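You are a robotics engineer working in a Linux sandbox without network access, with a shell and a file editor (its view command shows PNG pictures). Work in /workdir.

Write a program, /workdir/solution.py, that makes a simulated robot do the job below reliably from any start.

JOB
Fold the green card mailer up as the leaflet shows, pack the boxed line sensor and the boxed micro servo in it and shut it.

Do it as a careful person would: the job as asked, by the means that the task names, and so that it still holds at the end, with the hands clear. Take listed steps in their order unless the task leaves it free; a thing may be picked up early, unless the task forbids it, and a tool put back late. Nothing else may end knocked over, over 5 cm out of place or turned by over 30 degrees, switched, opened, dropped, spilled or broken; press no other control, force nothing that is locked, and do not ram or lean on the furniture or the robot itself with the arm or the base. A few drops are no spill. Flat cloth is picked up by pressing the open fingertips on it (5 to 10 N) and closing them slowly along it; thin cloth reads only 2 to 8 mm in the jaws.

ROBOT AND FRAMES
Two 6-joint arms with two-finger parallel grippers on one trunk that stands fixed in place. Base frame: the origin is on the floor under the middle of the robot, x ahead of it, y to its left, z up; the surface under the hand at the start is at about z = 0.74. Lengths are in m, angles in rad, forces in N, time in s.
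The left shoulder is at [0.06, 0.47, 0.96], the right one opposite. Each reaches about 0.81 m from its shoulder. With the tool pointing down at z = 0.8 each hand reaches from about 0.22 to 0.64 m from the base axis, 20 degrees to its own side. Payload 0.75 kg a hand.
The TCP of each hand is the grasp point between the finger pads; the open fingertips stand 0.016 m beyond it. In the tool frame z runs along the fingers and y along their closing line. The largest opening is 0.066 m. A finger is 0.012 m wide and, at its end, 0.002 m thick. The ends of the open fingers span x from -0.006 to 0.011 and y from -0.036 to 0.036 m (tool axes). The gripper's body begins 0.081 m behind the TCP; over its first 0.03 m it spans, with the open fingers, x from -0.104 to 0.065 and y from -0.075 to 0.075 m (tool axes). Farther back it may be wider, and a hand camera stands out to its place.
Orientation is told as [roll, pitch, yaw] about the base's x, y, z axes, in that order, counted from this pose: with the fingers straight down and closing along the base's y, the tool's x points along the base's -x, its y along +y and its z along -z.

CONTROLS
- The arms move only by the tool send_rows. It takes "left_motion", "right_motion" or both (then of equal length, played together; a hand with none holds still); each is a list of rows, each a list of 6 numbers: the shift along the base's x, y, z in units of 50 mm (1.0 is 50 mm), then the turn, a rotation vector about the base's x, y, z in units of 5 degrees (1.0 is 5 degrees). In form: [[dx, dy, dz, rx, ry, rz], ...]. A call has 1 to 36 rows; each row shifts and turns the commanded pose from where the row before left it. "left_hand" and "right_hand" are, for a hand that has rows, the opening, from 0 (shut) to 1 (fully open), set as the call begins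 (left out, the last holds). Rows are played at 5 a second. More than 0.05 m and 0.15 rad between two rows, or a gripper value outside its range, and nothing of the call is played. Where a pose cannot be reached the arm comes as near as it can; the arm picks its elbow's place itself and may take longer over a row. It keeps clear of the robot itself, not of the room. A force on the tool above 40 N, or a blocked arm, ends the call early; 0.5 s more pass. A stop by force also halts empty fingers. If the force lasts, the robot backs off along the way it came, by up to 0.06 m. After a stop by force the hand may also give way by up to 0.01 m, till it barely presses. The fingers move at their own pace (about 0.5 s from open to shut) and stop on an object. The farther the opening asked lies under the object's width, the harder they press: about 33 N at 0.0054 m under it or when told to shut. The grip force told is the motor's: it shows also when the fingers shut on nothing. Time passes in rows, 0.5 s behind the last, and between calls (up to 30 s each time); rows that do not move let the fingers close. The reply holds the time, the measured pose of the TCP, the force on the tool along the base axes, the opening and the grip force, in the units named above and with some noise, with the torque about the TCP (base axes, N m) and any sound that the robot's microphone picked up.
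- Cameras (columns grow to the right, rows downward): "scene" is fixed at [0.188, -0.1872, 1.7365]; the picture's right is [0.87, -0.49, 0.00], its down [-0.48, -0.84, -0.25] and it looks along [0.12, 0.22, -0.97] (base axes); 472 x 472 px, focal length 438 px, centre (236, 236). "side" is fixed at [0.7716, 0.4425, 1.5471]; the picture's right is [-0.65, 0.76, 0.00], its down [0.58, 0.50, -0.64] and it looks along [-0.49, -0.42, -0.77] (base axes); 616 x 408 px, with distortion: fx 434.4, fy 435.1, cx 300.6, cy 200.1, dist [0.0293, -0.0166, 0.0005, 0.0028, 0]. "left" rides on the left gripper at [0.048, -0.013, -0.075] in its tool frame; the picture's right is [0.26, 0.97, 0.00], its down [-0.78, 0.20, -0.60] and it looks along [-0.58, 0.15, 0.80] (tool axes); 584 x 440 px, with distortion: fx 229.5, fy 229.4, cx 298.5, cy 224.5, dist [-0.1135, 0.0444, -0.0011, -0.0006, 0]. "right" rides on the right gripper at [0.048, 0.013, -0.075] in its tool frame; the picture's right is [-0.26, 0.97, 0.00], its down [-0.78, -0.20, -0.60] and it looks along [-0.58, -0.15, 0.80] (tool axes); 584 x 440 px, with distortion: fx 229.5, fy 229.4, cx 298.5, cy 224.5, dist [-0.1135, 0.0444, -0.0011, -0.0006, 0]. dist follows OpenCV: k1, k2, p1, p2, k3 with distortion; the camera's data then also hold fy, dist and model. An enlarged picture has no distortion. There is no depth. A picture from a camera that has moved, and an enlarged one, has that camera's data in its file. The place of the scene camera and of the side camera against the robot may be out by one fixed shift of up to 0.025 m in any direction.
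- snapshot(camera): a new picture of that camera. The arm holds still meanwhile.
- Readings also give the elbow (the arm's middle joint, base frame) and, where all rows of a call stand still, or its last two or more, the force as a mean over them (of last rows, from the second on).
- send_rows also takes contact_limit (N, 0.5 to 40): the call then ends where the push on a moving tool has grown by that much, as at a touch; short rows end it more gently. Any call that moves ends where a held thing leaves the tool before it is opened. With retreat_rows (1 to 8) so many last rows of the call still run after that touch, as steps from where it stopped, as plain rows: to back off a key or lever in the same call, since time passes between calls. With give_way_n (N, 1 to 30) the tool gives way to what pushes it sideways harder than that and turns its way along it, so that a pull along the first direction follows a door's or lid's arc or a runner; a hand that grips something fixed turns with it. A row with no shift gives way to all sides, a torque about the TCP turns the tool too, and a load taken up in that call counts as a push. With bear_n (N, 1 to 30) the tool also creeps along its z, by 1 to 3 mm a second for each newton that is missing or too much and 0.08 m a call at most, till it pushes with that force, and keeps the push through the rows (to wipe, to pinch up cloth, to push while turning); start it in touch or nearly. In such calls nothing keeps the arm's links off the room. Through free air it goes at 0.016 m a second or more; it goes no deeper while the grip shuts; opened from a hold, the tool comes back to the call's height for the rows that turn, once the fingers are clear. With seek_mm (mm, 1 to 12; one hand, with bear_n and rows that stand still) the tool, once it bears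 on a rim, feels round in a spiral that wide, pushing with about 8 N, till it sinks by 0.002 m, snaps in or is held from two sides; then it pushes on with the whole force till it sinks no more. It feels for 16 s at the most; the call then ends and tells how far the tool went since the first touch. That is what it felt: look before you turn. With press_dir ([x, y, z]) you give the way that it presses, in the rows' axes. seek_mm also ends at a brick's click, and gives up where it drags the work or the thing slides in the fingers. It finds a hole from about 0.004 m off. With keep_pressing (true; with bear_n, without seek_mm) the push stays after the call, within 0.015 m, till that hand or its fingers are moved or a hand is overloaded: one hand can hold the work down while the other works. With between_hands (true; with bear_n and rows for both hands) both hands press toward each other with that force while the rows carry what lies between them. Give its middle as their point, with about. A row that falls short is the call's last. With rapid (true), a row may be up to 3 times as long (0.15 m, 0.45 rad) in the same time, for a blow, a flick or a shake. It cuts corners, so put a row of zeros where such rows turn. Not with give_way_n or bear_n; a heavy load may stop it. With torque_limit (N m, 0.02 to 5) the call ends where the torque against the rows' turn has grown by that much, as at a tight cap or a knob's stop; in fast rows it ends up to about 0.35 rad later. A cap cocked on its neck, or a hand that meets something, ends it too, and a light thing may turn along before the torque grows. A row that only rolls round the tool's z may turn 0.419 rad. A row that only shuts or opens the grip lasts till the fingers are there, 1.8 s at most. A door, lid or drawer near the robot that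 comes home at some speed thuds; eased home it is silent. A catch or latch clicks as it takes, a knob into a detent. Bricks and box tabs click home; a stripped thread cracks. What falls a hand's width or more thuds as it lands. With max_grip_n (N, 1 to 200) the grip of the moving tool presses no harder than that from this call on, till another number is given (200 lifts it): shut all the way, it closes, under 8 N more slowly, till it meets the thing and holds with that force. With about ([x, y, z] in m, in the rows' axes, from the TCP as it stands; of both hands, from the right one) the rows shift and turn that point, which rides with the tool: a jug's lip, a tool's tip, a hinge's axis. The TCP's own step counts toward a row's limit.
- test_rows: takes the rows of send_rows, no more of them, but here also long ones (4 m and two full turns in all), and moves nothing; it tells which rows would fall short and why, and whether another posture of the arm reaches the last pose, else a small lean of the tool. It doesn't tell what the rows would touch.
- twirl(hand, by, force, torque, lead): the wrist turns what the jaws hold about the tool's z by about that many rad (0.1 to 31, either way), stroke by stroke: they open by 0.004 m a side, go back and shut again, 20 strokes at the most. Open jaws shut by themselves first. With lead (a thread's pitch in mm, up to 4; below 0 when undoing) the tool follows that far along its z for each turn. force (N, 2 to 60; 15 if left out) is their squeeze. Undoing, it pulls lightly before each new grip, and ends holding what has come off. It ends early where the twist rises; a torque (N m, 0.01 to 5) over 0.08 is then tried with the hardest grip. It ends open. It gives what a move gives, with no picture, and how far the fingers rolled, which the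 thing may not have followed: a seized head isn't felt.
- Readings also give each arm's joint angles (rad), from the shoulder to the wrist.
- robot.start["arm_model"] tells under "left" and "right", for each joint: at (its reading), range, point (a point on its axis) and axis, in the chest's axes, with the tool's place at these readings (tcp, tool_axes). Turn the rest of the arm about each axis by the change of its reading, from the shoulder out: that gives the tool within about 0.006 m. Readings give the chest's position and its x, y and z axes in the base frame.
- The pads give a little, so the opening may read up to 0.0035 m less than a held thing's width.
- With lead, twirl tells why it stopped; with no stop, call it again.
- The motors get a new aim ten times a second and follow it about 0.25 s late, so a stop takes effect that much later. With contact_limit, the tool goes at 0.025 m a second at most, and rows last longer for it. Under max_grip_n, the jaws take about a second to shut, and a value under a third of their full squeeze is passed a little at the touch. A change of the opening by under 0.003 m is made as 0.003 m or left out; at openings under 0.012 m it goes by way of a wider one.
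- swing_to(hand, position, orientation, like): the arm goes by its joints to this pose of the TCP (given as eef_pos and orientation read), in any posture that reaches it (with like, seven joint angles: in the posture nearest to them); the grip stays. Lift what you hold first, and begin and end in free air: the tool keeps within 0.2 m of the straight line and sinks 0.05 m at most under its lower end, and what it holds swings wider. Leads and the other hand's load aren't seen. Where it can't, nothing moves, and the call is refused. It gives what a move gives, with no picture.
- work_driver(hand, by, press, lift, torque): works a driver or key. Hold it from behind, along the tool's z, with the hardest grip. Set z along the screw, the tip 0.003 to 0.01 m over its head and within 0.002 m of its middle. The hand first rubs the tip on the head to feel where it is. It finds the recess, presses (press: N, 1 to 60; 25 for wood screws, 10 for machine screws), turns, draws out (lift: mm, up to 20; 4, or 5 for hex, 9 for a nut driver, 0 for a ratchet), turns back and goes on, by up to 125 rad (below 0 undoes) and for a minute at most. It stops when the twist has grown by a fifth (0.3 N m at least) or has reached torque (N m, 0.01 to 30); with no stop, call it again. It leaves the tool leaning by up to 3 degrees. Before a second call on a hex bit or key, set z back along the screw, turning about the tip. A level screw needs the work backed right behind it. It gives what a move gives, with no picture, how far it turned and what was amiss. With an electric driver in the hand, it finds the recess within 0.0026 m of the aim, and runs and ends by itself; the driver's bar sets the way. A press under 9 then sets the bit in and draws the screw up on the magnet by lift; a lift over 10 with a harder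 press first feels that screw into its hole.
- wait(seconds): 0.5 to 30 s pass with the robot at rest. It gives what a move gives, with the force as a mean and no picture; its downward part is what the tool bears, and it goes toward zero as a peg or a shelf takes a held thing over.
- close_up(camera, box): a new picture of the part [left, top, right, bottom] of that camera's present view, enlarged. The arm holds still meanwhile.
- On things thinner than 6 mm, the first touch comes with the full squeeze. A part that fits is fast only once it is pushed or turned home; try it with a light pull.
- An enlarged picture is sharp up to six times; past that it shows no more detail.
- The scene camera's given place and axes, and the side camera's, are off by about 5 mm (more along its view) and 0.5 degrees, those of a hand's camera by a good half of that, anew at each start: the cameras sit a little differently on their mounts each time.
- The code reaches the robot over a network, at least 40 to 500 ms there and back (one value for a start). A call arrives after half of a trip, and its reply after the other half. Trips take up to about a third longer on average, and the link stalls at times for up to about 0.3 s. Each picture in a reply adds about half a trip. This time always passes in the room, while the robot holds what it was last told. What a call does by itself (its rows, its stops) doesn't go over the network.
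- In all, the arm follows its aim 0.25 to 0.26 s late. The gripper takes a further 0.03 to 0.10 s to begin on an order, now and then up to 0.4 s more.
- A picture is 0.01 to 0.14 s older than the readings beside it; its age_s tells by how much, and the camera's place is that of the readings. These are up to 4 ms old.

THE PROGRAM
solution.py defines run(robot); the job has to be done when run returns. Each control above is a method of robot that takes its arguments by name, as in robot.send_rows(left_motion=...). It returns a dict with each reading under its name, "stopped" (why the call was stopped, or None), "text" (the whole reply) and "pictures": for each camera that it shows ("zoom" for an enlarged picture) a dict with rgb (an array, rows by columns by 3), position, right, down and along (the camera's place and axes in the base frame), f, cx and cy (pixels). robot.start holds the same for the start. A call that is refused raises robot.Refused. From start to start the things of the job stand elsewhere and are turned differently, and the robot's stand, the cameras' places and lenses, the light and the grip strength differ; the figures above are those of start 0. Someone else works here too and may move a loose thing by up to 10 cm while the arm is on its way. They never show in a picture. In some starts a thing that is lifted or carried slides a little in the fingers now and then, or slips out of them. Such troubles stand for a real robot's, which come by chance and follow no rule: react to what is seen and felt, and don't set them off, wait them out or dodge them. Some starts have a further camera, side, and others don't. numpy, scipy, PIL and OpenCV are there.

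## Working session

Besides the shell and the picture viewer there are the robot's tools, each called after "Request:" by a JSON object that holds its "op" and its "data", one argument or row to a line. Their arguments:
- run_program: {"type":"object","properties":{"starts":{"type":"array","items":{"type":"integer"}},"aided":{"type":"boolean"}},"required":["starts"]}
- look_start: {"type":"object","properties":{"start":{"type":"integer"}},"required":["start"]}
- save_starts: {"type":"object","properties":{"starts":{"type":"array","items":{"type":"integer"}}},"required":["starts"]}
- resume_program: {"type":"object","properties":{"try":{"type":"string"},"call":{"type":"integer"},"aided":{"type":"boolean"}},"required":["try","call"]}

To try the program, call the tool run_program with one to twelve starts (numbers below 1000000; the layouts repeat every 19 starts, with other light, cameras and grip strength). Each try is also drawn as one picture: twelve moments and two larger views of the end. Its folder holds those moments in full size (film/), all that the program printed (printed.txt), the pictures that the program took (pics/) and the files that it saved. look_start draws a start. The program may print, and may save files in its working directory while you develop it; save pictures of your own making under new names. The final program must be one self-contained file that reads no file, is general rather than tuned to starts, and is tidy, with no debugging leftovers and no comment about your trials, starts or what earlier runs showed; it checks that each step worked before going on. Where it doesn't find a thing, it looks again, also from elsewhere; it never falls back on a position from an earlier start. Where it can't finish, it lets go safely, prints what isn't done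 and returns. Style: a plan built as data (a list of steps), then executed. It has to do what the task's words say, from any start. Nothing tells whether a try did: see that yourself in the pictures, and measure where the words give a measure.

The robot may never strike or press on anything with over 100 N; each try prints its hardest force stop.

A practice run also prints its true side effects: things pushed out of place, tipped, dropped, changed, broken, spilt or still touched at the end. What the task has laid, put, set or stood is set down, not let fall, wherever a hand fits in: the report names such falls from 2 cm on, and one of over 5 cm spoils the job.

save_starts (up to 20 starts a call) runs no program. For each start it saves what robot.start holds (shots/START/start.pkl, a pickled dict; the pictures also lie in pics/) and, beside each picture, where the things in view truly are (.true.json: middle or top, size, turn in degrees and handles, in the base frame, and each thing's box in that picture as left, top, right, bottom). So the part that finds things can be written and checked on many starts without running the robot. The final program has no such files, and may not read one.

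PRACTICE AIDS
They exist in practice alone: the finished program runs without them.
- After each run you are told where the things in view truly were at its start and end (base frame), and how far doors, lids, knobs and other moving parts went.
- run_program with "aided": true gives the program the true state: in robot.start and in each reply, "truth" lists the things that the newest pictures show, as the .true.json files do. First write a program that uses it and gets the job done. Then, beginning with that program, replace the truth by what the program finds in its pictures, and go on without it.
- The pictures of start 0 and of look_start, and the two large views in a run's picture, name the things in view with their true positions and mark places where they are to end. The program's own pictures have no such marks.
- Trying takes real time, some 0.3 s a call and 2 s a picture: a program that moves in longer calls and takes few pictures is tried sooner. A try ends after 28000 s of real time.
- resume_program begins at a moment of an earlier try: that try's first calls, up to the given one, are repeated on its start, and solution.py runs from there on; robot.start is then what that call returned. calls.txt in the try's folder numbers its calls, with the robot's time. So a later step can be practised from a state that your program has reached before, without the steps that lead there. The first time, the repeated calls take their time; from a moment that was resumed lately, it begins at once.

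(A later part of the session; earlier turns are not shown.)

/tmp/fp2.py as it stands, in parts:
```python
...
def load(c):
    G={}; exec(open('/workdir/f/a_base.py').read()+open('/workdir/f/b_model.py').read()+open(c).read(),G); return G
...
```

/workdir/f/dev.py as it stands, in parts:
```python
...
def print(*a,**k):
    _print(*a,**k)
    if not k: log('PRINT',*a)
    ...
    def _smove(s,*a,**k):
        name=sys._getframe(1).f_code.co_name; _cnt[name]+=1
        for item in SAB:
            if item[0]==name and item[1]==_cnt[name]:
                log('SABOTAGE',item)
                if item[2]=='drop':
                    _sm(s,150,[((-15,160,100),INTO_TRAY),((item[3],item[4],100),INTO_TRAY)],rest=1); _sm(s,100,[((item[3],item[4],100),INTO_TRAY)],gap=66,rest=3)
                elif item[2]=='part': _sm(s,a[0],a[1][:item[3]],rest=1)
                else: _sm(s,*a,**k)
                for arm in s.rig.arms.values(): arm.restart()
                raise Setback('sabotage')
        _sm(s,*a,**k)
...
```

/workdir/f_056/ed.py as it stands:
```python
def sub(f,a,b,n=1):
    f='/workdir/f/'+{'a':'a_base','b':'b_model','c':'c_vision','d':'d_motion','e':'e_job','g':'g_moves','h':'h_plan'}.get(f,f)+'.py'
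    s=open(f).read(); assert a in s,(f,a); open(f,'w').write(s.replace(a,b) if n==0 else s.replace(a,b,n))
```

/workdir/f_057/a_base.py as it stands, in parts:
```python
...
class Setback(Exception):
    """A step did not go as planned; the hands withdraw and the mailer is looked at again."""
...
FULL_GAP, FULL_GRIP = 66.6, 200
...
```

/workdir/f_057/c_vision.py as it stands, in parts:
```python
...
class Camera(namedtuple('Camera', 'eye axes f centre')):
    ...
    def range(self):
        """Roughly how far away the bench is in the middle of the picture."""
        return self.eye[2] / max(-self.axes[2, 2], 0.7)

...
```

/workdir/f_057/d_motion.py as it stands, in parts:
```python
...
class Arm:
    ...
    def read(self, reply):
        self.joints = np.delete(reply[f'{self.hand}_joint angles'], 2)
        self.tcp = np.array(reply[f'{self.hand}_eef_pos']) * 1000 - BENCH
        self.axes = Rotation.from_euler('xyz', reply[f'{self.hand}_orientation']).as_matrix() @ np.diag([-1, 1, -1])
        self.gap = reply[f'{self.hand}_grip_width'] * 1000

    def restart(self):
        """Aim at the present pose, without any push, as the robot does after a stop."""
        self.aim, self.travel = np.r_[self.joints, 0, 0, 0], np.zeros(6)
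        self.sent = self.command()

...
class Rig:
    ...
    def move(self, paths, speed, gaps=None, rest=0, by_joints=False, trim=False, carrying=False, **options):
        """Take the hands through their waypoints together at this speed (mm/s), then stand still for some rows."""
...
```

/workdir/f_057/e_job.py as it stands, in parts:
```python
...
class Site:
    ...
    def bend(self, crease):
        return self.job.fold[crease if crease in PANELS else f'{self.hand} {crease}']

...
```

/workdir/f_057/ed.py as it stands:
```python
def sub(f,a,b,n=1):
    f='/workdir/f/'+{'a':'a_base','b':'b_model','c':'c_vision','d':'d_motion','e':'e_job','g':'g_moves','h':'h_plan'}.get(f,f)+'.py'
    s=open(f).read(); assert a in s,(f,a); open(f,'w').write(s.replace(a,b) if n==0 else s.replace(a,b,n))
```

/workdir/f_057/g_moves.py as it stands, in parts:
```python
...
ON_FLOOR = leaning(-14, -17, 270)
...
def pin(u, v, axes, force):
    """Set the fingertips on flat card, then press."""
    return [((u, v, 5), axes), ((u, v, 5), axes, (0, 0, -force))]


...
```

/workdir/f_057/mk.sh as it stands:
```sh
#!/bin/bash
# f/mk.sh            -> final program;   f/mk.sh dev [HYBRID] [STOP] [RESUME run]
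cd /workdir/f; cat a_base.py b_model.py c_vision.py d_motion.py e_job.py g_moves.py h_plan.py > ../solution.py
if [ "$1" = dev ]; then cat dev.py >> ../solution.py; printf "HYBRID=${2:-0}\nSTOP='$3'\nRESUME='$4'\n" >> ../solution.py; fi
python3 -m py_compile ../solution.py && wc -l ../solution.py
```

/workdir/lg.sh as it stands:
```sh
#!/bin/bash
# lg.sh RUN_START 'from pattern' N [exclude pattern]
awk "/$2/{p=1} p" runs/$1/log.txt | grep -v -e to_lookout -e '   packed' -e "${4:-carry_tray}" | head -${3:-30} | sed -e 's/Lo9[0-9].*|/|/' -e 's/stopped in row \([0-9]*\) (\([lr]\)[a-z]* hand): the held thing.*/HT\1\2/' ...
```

Request:
{"op": "resume_program", "data": {
  "try": "057_start62",
  "call": 260,
  "aided": true
}}

```text
start 62: the program ran to its end; ended at 550 s after 19 calls; force stops 0; side effects: post box is still touched; post box left side is still touched; post box left inner is still touched; picture: runs/060_start62/film.png
truly, at the start (base frame, m): green card mailer middle [0.344, 0.042, 0.741], turned -119.0 degrees; boxed line sensor middle [0.4, -0.221, 0.748], turned -89.0 degrees; green card mailer inside top [0.348, 0.04, 0.743], turned -119.0 degrees; boxed micro servo middle [0.437, 0.369, 0.748], turned -115.0 degrees; green card mailer right back ear middle [0.36, -0.097, 0.741], turned to 0.0 degrees (shut 90.0, open 0.0); green card mailer right outer wall middle [0.284, -0.065, 0.741], turned to -0.0 degrees (shut 90.0, open 0.0); green card mailer right wall top middle [0.268, -0.094, 0.741], turned to 0.0 degrees (shut 90.0, open 0.0); green card mailer back wall middle [0.417, 0.001, 0.741], turned to -0.0 degrees (shut 90.0, open 0.0); green card mailer right inner wall middle [0.252, -0.122, 0.741], turned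 to 0.0 degrees (shut 90.0, open 0.0); green card mailer right lid wing middle [0.438, -0.13, 0.741], turned to 0.0 degrees (shut 90.0, open 0.0); green card mailer right front ear middle [0.217, -0.017, 0.741], turned to -0.0 degrees (shut 90.0, open 0.0); green card mailer left front ear middle [0.329, 0.181, 0.741], turned to -0.0 degrees (shut 90.0, open 0.0); green card mailer left outer wall middle [0.405, 0.149, 0.741], turned to -0.0 degrees (shut 90.0, open 0.0); green card mailer left wall top middle [0.421, 0.178, 0.741], turned to 0.0 degrees (shut 90.0, open 0.0); green card mailer lid middle [0.488, -0.039, 0.741], turned to -0.0 degrees (shut 90.0, open 0.0); green card mailer left inner wall middle [0.437, 0.206, 0.741], turned to 0.0 degrees (shut 90.0, open 0.0)
truly, at the end (base frame, m): green card mailer middle [0.392, 0.008, 0.741], turned -90.0 degrees; boxed line sensor middle [0.399, -0.38, 0.748], turned -89.0 degrees; green card mailer inside top [0.396, 0.008, 0.743], turned -90.0 degrees; boxed micro servo middle [0.437, 0.369, 0.748], turned -115.0 degrees; green card mailer left outer wall middle [0.393, 0.102, 0.771], turned to 89.7 degrees (shut 90.0, open 0.0); green card mailer left inner wall middle [0.393, 0.095, 0.772], turned to 96.8 degrees (shut 90.0, open 0.0); green card mailer left front ear middle [0.361, 0.099, 0.771], turned to 89.5 degrees (shut 90.0, open 0.0); green card mailer left back ear middle [0.422, 0.098, 0.769], turned to 89.5 degrees (shut 90.0, open 0.0); green card mailer left wall top middle [0.393, 0.098, 0.801], turned to 83.7 degrees (shut 90.0, open 0.0); green card mailer right front ear middle [0.359, -0.081, 0.771], turned to 90.2 degrees (shut 90.0, open 0.0); green card mailer right back ear middle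 [0.421, -0.082, 0.769], turned to 90.2 degrees (shut 90.0, open 0.0); green card mailer right outer wall middle [0.391, -0.107, 0.762], turned to 42.6 degrees (shut 90.0, open 0.0); green card mailer front wall middle [0.336, 0.009, 0.771], turned to 86.3 degrees (shut 90.0, open 0.0); green card mailer back wall middle [0.445, 0.008, 0.771], turned to 91.3 degrees (shut 90.0, open 0.0); green card mailer right wall top middle [0.391, -0.13, 0.785], turned to 23.6 degrees (shut 90.0, open 0.0); green card mailer left lid wing middle [0.443, 0.111, 0.853], turned to 4.3 degrees (shut 90.0, open 0.0)
truly, parts that move: green card mailer right back ear turns from 90 (shut) to 0 (open) degrees: 0 at the start, 0 to 90.2 on the way, 90.2 at the end; green card mailer right outer wall turns from 90 (shut) to 0 (open) degrees: -0 at the start, -0 to 42.8 on the way, 42.6 at the end; green card mailer right wall top turns from 90 (shut) to 0 (open) degrees: 0 at the start, 0 to 23.6 on the way, 23.6 at the end; green card mailer back wall turns from 90 (shut) to 0 (open) degrees: -0 at the start, -0 to 91.4 on the way, 91.3 at the end; green card mailer right inner wall turns from 90 (shut) to 0 (open) degrees: 0 at the start, 0 to 3.5 on the way, 3.5 at the end; green card mailer right lid wing turns from 90 (shut) to 0 (open) degrees: 0 at the start, 0 to 0 on the way, 0 at the end; green card mailer right front ear turns from 90 (shut) to 0 (open) degrees: -0 at the start, -0 to 90.3 on the way, 90.2 at the end; green card mailer left front ear turns from 90 (shut) to 0 (open) degrees: -0 at the start, -0 to 89.5 on the way, 89.5 at the end
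```

```bash
cd /workdir; cat runs/060_start62/log.txt | cut -c1-150
```

```text
start 523.9 [387.9  96.9 759.1] [1.9, -2.6, 7.6] 0.009 5.4 89.9 70.6 109.5 sum 270.0  
[0 0 0] [0.3939393939393939, 200] 525.3 [388.5 102.1 758.9] [-3.4, 3.5, 16.2] 0.0252 0.0 89.9 69.3 109.4 sum 268.6  
[ 0  0 40] [] 527.5 [381.7 105.1 777. ] [2.6, -5.4, -4.4] 0.0263 1.4 90.0 68.7 111.2 sum 269.9  
[ 0.  2. -5.] [] 528.5 [381.8 104.6 777. ] [1.7, -5.4, -1.0] 0.0263 0.5 90.0 68.8 110.4 sum 269.2  
[ 0.  2. -5.] [] 529.5 [382.2 104.2 775.6] [1.4, -2.9, 0.3] 0.0259 0.4 89.9 69.5 109.4 sum 268.8  
[ 0.  2. -5.] [] 530.4 [382.3 104.3 774.2] [1.3, -3.1, 1.4] 0.0263 0.4 89.9 69.3 109.3 sum 268.5  
[ 0.  2. -5.] [] 531.4 [382.9 104.1 772.4] [1.2, -3.6, 2.7] 0.0263 1.0 89.9 69.3 109.3 sum 268.5  
[ 0.  2. -5.] [] 532.4 [383.  104.2 769.7] [0.5, -2.8, 2.3] 0.0263 1.7 89.9 69.3 109.3 sum 268.5  
[ 0.  2. -5.] [] 533.4 [383.1 104.3 765.5] [0.7, -3.1, 2.6] 0.0263 1.6 89.9 69.4 109.3 sum 268.6  
[ 0.  2. -5.] [] 534.4 [383.  104.2 761.6] [1.3, -4.6, 3.7] 0.0266 1.7 89.9 69.3 109.3 sum 268.5  
[ 0.  2. -5.] [] 535.3 [383.2 104.1 758.7] [-0.5, -4.6, 6.8] 0.0263 1.8 89.9 69.3 109.3 sum 268.5  
[  0 -10   0] [] 536.7 [383.  103.5 758.9] [-6.0, 4.8, 14.3] 0.0256 0.0 89.9 69.3 109.3 sum 268.5  
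[ 0  0 62] [] 539.3 [376.6 107.8 796.9] [0.4, -2.5, -4.9] 0.0266 2.0 90.0 68.3 111.6 sum 269.9  
[0 0 0] [0, 5] 543.0 [375.9 102.4 799.5] [1.7, -6.6, -1.1] 0.009 7.1 90.0 68.0 112.0 sum 270.0  
[  0   0 -10] [] 544.2 [378.7 102.2 799.4] [0.2, -2.5, 0.2] 0.009 7.3 90.1 68.0 112.0 sum 270.1  
[  0   0 -10] [] 545.4 [380.1 101.9 798.8] [-4.5, 3.1, 10.2] 0.009 7.6 90.1 68.4 111.6 sum 270.1  
[  0   0 -10] [] 546.5 [383.6 101.4 790.1] [-3.2, 1.6, 8.7] 0.0097 6.7 90.4 80.3 100.1 sum 270.8 click 
[  0   0 -10] [] 547.7 [386.  101.8 781.6] [-1.9, 0.7, 8.5] 0.0094 6.2 90.3 81.8 98.6 sum 270.7  
[  0   0 -10] [] 548.9 [387.2 101.8 771.8] [0.4, 0.6, 9.6] 0.0094 6.1 89.8 83.1 97.3 sum 270.2  
[  0   0 -10] [] 550.1 [387.8 101.8 762.1] [0.4, 0.4, 9.7] 0.0094 6.0 89.7 83.7 96.8 sum 270.2  
```

```bash
cd /workdir/f; cat > /tmp/e1.py <<'E'
from ed import sub
sub('g',"""    outer, curl = site.bend('outer'), site.bend('top') + site.bend('inner')
""","""    outer, curl, clicks = site.bend('outer'), site.bend('top') + site.bend('inner'), site.rig.clicks
""")
sub('g',"""    site.move(50, hold=pin(0, -40, ON_FLOOR, 12))
    site.move(50, [((-3, 90, 12), axes)], gap=30""","""    site.move(50, hold=pin(0, -40, ON_FLOOR, 12))
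    for _ in range(2):
        if site.rig.clicks < clicks + 2:  # a longer stroke, from just under the top
            site.move(50, [((-3, 94, 12), axes), ((-3, 95, 46), axes)], gap=20, rest=1, max_grip_n=FULL_GRIP)
            site.move(50, [((-3, 89, 46), axes)], gap=0, rest=5, max_grip_n=5)
            site.move(20, [((-3, 89, 40), axes, -6 * Z), ((-3, 88, 8), axes, -6 * Z)], rest=2)
    site.move(50, [((-3, 90, 12), axes)], gap=30""")
E
PYTHONPATH=. python3 /tmp/e1.py; sed -i "s/                for arm in s.rig.arms.values(): arm.restart()\n                raise Setback('sabotage')/X/" dev.py; python3 - <<'E'
s=open('dev.py').read()
s=s.replace("                for arm in s.rig.arms.values(): arm.restart()\n                raise Setback('sabotage')","                raise Setback('sabotage')")
open('dev.py','w').write(s)
E
./mk.sh dev 0 'roll the right' 057; cd ..; for s in 66 73; do grep -n 'SURVEY\|STEP' runs/057_start$s/log.txt | grep -B1 'roll the left side wall over 0' | head -1 | cut -c1-40; done; grep -E ' (549\.[0-3]|457\.[3-6])' runs/057_start66/calls.txt runs/057_start73/calls.txt
```

```text
1882 ../solution.py
230:549.1 SURVEY [386.1 -2.4 -0.9] q0.91
187:457.4 SURVEY [402.7 3.8 -0.8] q0.87 
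runs/057_start66/calls.txt:288 549.1 s send_rows
runs/057_start66/calls.txt:289 549.1 s close_up
runs/057_start66/calls.txt:290 549.2 s close_up
runs/057_start66/calls.txt:291 549.3 s close_up
runs/057_start73/calls.txt:240 457.4 s send_rows
runs/057_start73/calls.txt:241 457.5 s close_up
runs/057_start73/calls.txt:242 457.6 s close_up
runs/057_start73/calls.txt:243 457.6 s close_up
```

Request:
{"op": "resume_program", "data": {
  "try": "057_start62",
  "call": 234,
  "aided": true
}}

```text
start 62: the program ran to its end; ended at 537 s after 35 calls; force stops 0; side effects: none; picture: runs/061_start62/film.png
truly, at the start (base frame, m): green card mailer middle [0.344, 0.042, 0.741], turned -119.0 degrees; boxed line sensor middle [0.4, -0.221, 0.748], turned -89.0 degrees; green card mailer inside top [0.348, 0.04, 0.743], turned -119.0 degrees; boxed micro servo middle [0.437, 0.369, 0.748], turned -115.0 degrees; green card mailer right back ear middle [0.36, -0.097, 0.741], turned to 0.0 degrees (shut 90.0, open 0.0); green card mailer right outer wall middle [0.284, -0.065, 0.741], turned to -0.0 degrees (shut 90.0, open 0.0); green card mailer right wall top middle [0.268, -0.094, 0.741], turned to 0.0 degrees (shut 90.0, open 0.0); green card mailer back wall middle [0.417, 0.001, 0.741], turned to -0.0 degrees (shut 90.0, open 0.0); green card mailer right inner wall middle [0.252, -0.122, 0.741], turned to 0.0 degrees (shut 90.0, open 0.0); green card mailer right lid wing middle [0.438, -0.13, 0.741], turned to 0.0 degrees (shut 90.0, open 0.0); green card mailer right front ear middle [0.217, -0.017, 0.741], turned to -0.0 degrees (shut 90.0, open 0.0); green card mailer left front ear middle [0.329, 0.181, 0.741], turned to -0.0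 degrees (shut 90.0, open 0.0); green card mailer left outer wall middle [0.405, 0.149, 0.741], turned to -0.0 degrees (shut 90.0, open 0.0); green card mailer left wall top middle [0.421, 0.178, 0.741], turned to 0.0 degrees (shut 90.0, open 0.0); green card mailer lid middle [0.488, -0.039, 0.741], turned to -0.0 degrees (shut 90.0, open 0.0); green card mailer left inner wall middle [0.437, 0.206, 0.741], turned to 0.0 degrees (shut 90.0, open 0.0)
truly, at the end (base frame, m): green card mailer middle [0.394, 0.003, 0.741], turned -91.0 degrees; boxed line sensor middle [0.399, -0.38, 0.748], turned -89.0 degrees; green card mailer inside top [0.398, 0.003, 0.743], turned -91.0 degrees; boxed micro servo middle [0.437, 0.369, 0.748], turned -115.0 degrees; green card mailer right inner wall middle [0.392, -0.147, 0.815], turned to 3.5 degrees (shut 90.0, open 0.0); green card mailer right wall top middle [0.392, -0.135, 0.785], turned to 23.7 degrees (shut 90.0, open 0.0); green card mailer right lid wing middle [0.443, -0.102, 0.853], turned to 1.4 degrees (shut 90.0, open 0.0); green card mailer left lid wing middle [0.445, 0.105, 0.853], turned to 4.3 degrees (shut 90.0, open 0.0); green card mailer left wall top middle [0.396, 0.093, 0.801], turned to 81.2 degrees (shut 90.0, open 0.0); green card mailer right outer wall middle [0.393, -0.112, 0.762], turned to 42.7 degrees (shut 90.0, open 0.0); green card mailer left front ear middle [0.364, 0.093, 0.771], turned to 89.5 degrees (shut 90.0, open 0.0); green card mailer right front ear middle [0.361, -0.087, 0.771], turned to 90.3 degrees (shut 90.0, open 0.0); green card mailer left outer wall middle [0.396, 0.096, 0.771], turned to 89.6 degrees (shut 90.0, open 0.0); green card mailer left inner wall middle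 [0.396, 0.089, 0.773], turned to 98.0 degrees (shut 90.0, open 0.0); green card mailer right back ear middle [0.423, -0.088, 0.769], turned to 90.2 degrees (shut 90.0, open 0.0); green card mailer left back ear middle [0.425, 0.092, 0.769], turned to 89.5 degrees (shut 90.0, open 0.0)
truly, parts that move: green card mailer right back ear turns from 90 (shut) to 0 (open) degrees: 0 at the start, -66.5 to 152.8 on the way, 90.2 at the end; green card mailer right outer wall turns from 90 (shut) to 0 (open) degrees: -0 at the start, -0.3 to 90.5 on the way, 42.7 at the end; green card mailer right wall top turns from 90 (shut) to 0 (open) degrees: 0 at the start, -1.1 to 54.3 on the way, 23.7 at the end; green card mailer back wall turns from 90 (shut) to 0 (open) degrees: -0 at the start, -0.1 to 158.7 on the way, 91.3 at the end; green card mailer right inner wall turns from 90 (shut) to 0 (open) degrees: 0 at the start, 0 to 13.8 on the way, 3.5 at the end; green card mailer right lid wing turns from 90 (shut) to 0 (open) degrees: 0 at the start, 0 to 1.8 on the way, 1.4 at the end; green card mailer right front ear turns from 90 (shut) to 0 (open) degrees: -0 at the start, -47.3 to 152.9 on the way, 90.3 at the end; green card mailer left front ear turns from 90 (shut) to 0 (open) degrees: -0 at the start, -47.3 to 153.5 on the way, 89.5 at the end
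t 536.2 {'square the mailer up': 2}
```

```bash
cd /workdir; ./lg.sh 061_start62 'STEP roll the left side wall over 0' 40 | tail -n +11
```

```text
  499 roll_side:1268 r[63 -80 84]e[1 -2 -1]F[3 1 -3]g0 M[394 3 -1] F87 B85 Lo90 Lt74 Li10 
  500 roll_side:1269 l[-3 77 48]e[-0 1 3]F[-3 4 3]g48 M[394 3 -1] F87 B85 Lo90 Lt99 Li16 
  501 roll_side:1272 l[-5 76 31]e[-2 -1 3]F[-2 3 4]g38 M[393 7 -1] F87 B85 Lo90 Lt99 Li39 
  503 roll_side:1273 l[-3 80 19]e[-0 -3 7]F[-2 -2 11]g26 M[394 4 -1] F87 B85 Lo90 Lt98 Li61 
  505 roll_side:1275 l[-3 83 18]e[-0 -5 6]F[2 -5 1]g8 M[394 0 -1]/1 F87 B85 Lo90 Lt71 Li109 Ro43 
  506 roll_side:1279 l[-3 84 18]e[-0 -4 6]F[1 -4 0]g9 M[394 0 -1]/1 F87 B85 Lo90 Lt71 Li109 Ro43 
  508 roll_side:1280 l[-4 87 7]e[-1 -1 2]F[1 -2 9]g9 M[394 3 -1] F87 B85 Lo90 Lt81 Li99 Ro43 heard: click, click
  510 roll_side:1281 r[109 -187 124]e[4 -2 -1]F[5 1 -2]g0 M[394 3 -1] F87 B91 Lo90 Lt81 Li99 Ro43 
  521 roll_side:1282 r[-15 -48 111]e[-1 -3 1]F[-2 -2 -0]g0 M[394 3 -1] F87 B91 Lo90 Lt81 Li99 Ro43 
  523 roll_side:1283 r[1 -43 15]e[1 -3 1]F[-2 -3 1]g0 M[394 3 -1] F87 B91 Lo90 Lt81 Li99 Ro43 
  525 roll_side:1284 r[2 -43 6]e[2 -3 1]F[1 3 11]g0 M[394 3 -1] F87 B91 Lo90 Lt81 Li99 Ro43 
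  526 roll_side:1290 l[-3 92 11]e[0 2 -1]F[1 -3 -3]g30 M[394 3 -1] F87 B91 Lo90 Lt81 Li98 Ro43 
  527 roll_side:1291 l[-3 105 20]e[0 1 0]F[2 -4 -2]g66 M[394 3 -1] F87 B91 Lo90 Lt81 Li98 Ro43 
  530 roll_side:1292 l[-19 169 152]e[1 -1 2]F[2 -4 -0]g66 M[394 3 -1] F87 B91 Lo90 Lt81 Li98 Ro43 
  532 roll_side:1293 r[-22 -110 162]e[3 -0 2]F[2 3 -1]g0 M[394 3 -1] F87 B91 Lo90 Lt81 Li98 Ro43 
536.2 SURVEY [398.1 1.0 -1.5] q0.83 F87 B90 lid3 | dpose[4.1 -2.0 -0.5] Ri:4/21 Rt:24/7
STEP roll the right side wall over 0
PRINT t 536.2 {'square the mailer up': 2}
```

```bash
cd /workdir; ls runs | tail -4; ls SABOTAGE 2>&1; grep -n -A7 'hold=pin(0, -40, ON_FLOOR, 12)' f/g_moves.py; tail -22 f/dev.py | cut -c1-170
```

```text
058_start62
059_start62
060_start62
061_start62
ls: cannot access 'SABOTAGE': No such file or directory
274:    site.move(50, hold=pin(0, -40, ON_FLOOR, 12))
275-    for _ in range(2):
276-        if site.rig.clicks < clicks + 2:  # a longer stroke, from just under the top
277-            site.move(50, [((-3, 94, 12), axes), ((-3, 95, 46), axes)], gap=20, rest=1, max_grip_n=FULL_GRIP)
278-            site.move(50, [((-3, 89, 46), axes)], gap=0, rest=5, max_grip_n=5)
279-            site.move(20, [((-3, 89, 40), axes, -6 * Z), ((-3, 88, 8), axes, -6 * Z)], rest=2)
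280-    site.move(50, [((-3, 90, 12), axes)], gap=30, rest=2, max_grip_n=FULL_GRIP)
281-    site.move(50, [((-3, 104, 20), leaning(-14, 5, 270))], gap=FULL_GAP, rest=1)
        b=site.place(((u,v,0),axes),site.hand); put_down(site.rig,site.hand,part,b.tip,b.axes)
        site.move(150, [((-12, v, 100), INTO_TRAY), ((-30, 160, 140), INTO_TRAY)])

if os.path.exists('/workdir/SABOTAGE'):
    _n=int(os.getcwd().split('start')[1].split('_')[0]); SAB=json.load(open('/workdir/SABOTAGE')).get(str(_n),[])
    _src=open('/workdir/solution.py').read()
    if 'underbent' in SAB:
        _s=_src[_src.index('def shut_lid('):_src.index('def press_lid(')].replace('def shut_lid','def bad_shut').replace('40, 62, 116','46, 62, 80').replace(', on_tuck(88
        exec(_s); PLAN[-2]=PLAN[-2]._replace(action=lambda site:(shut_lid if site.attempt else bad_shut)(site))
    _sm=Site.move; _cnt=Counter()
    def _smove(s,*a,**k):
        name=sys._getframe(1).f_code.co_name; _cnt[name]+=1
        for item in SAB:
            if item[0]==name and item[1]==_cnt[name]:
                log('SABOTAGE',item)
                if item[2]=='drop':
                    _sm(s,150,[((-15,160,100),INTO_TRAY),((item[3],item[4],100),INTO_TRAY)],rest=1); _sm(s,100,[((item[3],item[4],100),INTO_TRAY)],gap=66,rest=3)
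                elif item[2]=='part': _sm(s,a[0],a[1][:item[3]],rest=1)
                else: _sm(s,*a,**k)
                raise Setback('sabotage')
        _sm(s,*a,**k)
    Site.move=_smove
```

```bash
cd /workdir; cat f/c_vision.py | sed -n '/^def find_part/,$p'; grep -n -B2 -A12 'Part = ' f/*.py | head -40; for s in 70 73; do grep -A12 'SABOTAGE \[.pack' runs/057_start$s/log.txt | cut -c1-200; done
```

```text
def find_part(view, part, centre, span, cell=1.5):
    """The (x, y, yaw) of a boxed part that lies within span of the centre, or None."""
    length, width, height = part.size
    ticks = np.arange(-span - length, span + length, cell)
    x, y = np.meshgrid(centre[0] + ticks, centre[1] + ticks)
    pixels = np.float32(view.camera.project(np.dstack([x, y, np.full_like(x, height / 2 + 1)])) - 0.5)
    red, green, blue = cv2.split(cv2.remap(view.rgb, pixels, None, cv2.INTER_LINEAR) + 8)
    tint, warm = np.log(red / blue), (red > green) & (green > blue) & (red > 100)
    bench = np.where(warm, tint, np.median(tint[warm]) if warm.any() else 0.7)
    bench = cv2.medianBlur(np.uint8((bench * 100).clip(0, 255)), 2 * int(75 / cell) + 1) / 100
    if part.colour == 'blue':
        coloured = np.float32((blue > 1.3 * red) & (blue > 1.15 * green) & (blue > 70))
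    else:
        excess = tint - bench.clip(0, min(np.median(bench), 0.95) + 0.15)
        excess = np.float32(excess * (red > 1.15 * green) * (red > 85))
        strongest = cv2.dilate(cv2.blur(excess, (int(8 / cell),) * 2), np.ones((int(100 / cell),) * 2))
        coloured = ((excess - np.maximum(0.05, 0.4 * strongest - 0.07)) / 0.15).clip(0, 1)
    coloured = cv2.morphologyEx(coloured, cv2.MORPH_CLOSE, np.ones((int(8 / cell),) * 2))
    label = (tint < 0.5 * bench) & (np.minimum(red, blue) > 0.8 * green) & (green > 110)
    label &= cv2.blur(coloured, (int(24 / cell),) * 2) > 0.04
    evidence = np.where(np.maximum(np.maximum(red, green), blue) < 60, 0, np.maximum(coloured, 0.8 * label) - 0.35)
    near_label = cv2.dilate(np.float32(label), np.ones((int(24 / cell),) * 2))
    density = cv2.blur(coloured, (int(width / cell),) * 2) * near_label
    density[np.maximum(abs(x - centre[0]), abs(y - centre[1])) > span] = 0
    if density.max() < 0.08:
        return None

    def score(pose):
        outline = (footprint(part, pose) - (x[0, 0], y[0, 0])) / cell
        mask = cv2.fillPoly(np.zeros(x.shape, np.uint8), [np.int32(outline * 16)], 1, shift=4)
        return cv2.mean(evidence, mask)[0]

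    seed = density.argmax()
    pose = max((climb(score, (x.flat[seed], y.flat[seed], yaw), (8, 8, 12), 3) for yaw in (0, 45, 90, 135)), key=score)
    return pose if score(pose) > 0.1 else None


f/c_vision.py-255-
f/c_vision.py-256-
f/c_vision.py:257:Part = namedtuple('Part', 'name size colour berth')
f/c_vision.py-258-SERVO = Part('boxed micro servo', (58, 36, 17), 'blue', 37)
f/c_vision.py-259-SENSOR = Part('boxed line sensor', (72, 44, 16), 'orange', -33)
f/c_vision.py-260-
f/c_vision.py-261-
f/c_vision.py-262-def footprint(part, pose):
f/c_vision.py-263-    corners = np.array([(1, 1), (1, -1), (-1, -1), (-1, 1)]) * part.size[:2] / 2
f/c_vision.py-264-    return corners @ turn(Z, pose[2])[:2, :2].T + pose[:2]
f/c_vision.py-265-
f/c_vision.py-266-
f/c_vision.py-267-def find_part(view, part, centre, span, cell=1.5):
f/c_vision.py-268-    """The (x, y, yaw) of a boxed part that lies within span of the centre, or None."""
f/c_vision.py-269-    length, width, height = part.size
SABOTAGE ['pack', 2, 'drop', -10, 78]
  713 pack:1358 l[-11 78 98]e[-1 0 -2]F[-3 5 0]g35 M[399 5 0] F87 B91 
  715 pack:1358 l[-11 77 99]e[-1 -1 -1]F[-3 4 1]g65 M[399 5 0] F87 B91 
PRINT Setback while trying to pack the boxed micro servo: sabotage
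  716 withdraw:965 l[-10 76 100]e[1 -1 1]F[-2 4 -0]g65 r[-61 -311 211]e[0 0 -0]F[2 1 0]g66 M[399 5 0] F87 B91 
  720 withdraw:966 l[-12 200 171]e[-0 0 1]F[2 -3 -1]g65 r[-61 -311 211]e[0 0 -0]F[2 1 1]g66 M[399 5 0] F87 B91 
  723 to_lookout:805 l[-65 306 211]e[1 -4 1]F[2 -2 0]g65 r[-64 -311 208]e[-2 -1 -2]F[-2 -2 -1]g66 M[399 5 0]  
723.2 SURVEY [399.0 -0.4 -0.3] q0.83 F86 B90 Lo90 Lt84 Li95 Lfe90 Lbe90 Lw5 Ro90 Rt84 Ri95 Rfe90 Rbe90 | dpose[-0.0 -5.4 -0.3] 
STEP pack the boxed micro servo 1
  728 locate:920 l[-108 299 188]e[2 -1 -2]F[1 0 1]g65 r[-64 -310 209]e[-1 0 -1]F[-2 -2 -1]g66 M[399 5 0]  
  733 locate:920 r[-109 -298 190]e[-1 2 0]F[0 1 2]g66 l[-67 310 210]e[-1 -0 0]F[1 0 -1]g65 M[399 5 0]  
  738 locate:920 l[-71 149 238]e[-1 -1 -2]F[-3 4 -2]g65 r[-63 -310 211]e[-1 -0 1]F[1 1 -2]g66 M[399 5 0] F87 B91 
  743 locate:920 r[-70 -151 239]e[-2 -1 -1]F[-3 -4 -2]g66 l[-65 309 210]e[1 -2 -0]F[3 -3 0]g65 M[399 5 0] F87 B91 
SABOTAGE ['pack', 2, 'drop', -45, 40]
  723 pack:1358 l[-44 41 103]e[1 1 3]F[-2 4 -0]g35 M[398 -1 -3] F87 B91 
  724 pack:1358 l[-44 40 103]e[1 0 3]F[-2 3 0]g65 M[398 -1 -3] F87 B91 
PRINT Setback while trying to pack the boxed micro servo: sabotage
  726 withdraw:965 l[-44 40 103]e[-0 -0 -0]F[-1 2 1]g65 r[-41 -311 213]e[0 0 -0]F[3 2 1]g66 M[398 -1 -3] F87 B91 
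  729 withdraw:966 l[-56 197 162]e[-1 -3 -8]F[3 -4 1]g65 r[-41 -311 213]e[-0 -0 -0]F[2 1 0]g66 M[398 -1 -3] F87 B91 
  732 to_lookout:805 l[-83 305 204]e[0 -3 -6]F[2 -1 -0]g65 r[-43 -312 212]e[-2 -1 2]F[3 2 0]g66 M[398 -1 -3]  
732.4 SURVEY [397.7 -3.6 -3.9] q0.89 F87 B89 lid3 Lo90 Lt84 Li95 Lfe90 Lbe90 Lw9 Ro90 Rt84 Ri95 Rfe90 Rbe90 | dpose[-0.3 -2.6 -0.9] 
  735 carry_tray:1552 r[-66 -42 102]e[-2 -2 1]F[-2 -4 1]g30 M[398 -1 -3] F87 B91 
  736 carry_tray:1553 r[-61 -33 72]e[-2 -1 1]F[-1 -3 0]g30 M[398 -1 -3] F87 B91 
  738 carry_tray:1554 r[-56 -22 24]e[-0 0 -2]F[-3 -3 1]g30 M[398 -1 -3] F87 B91 
  739 carry_tray:1555 r[-55 -21 24]e[1 1 -3]F[-2 -3 0]g2 M[399 -1 -4] F87 B91 
  740 carry_tray:1558 r[-53 -21 24]e[2 1 -4]F[3 5 -0]g2 M[399 -1 -3] F87 B91 
```

```bash
cd /workdir; cat > /tmp/vp.py <<'E'
import sys,pickle,cv2,numpy as np
ims=[]
for f in sys.argv[1:]:
    d=pickle.load(open(f,'rb')); print(d['true']['parts'])
    ims.append(np.hstack([cv2.resize(cv2.imdecode(p,1)[...,::-1],None,fx=400/cv2.imdecode(p,1).shape[0],fy=400/cv2.imdecode(p,1).shape[0]) for c,p in d['views']]))
w=min(i.shape[1] for i in ims)
cv2.imwrite('/tmp/m.png',np.vstack([i[:400,:w] for i in ims]))
E
python3 /tmp/vp.py runs/057_start70/survey_0723.2.pkl runs/057_start73/survey_0732.4.pkl
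```

```text
{'boxed line sensor': array([ 387., -323.,  -68.,    8.]), 'boxed micro servo': array([ 397.,   50., -179.,   11.])}
{'boxed line sensor': array([ 391., -329., -123.,    8.]), 'boxed micro servo': array([409.,  39.,  -3.,  11.])}
```

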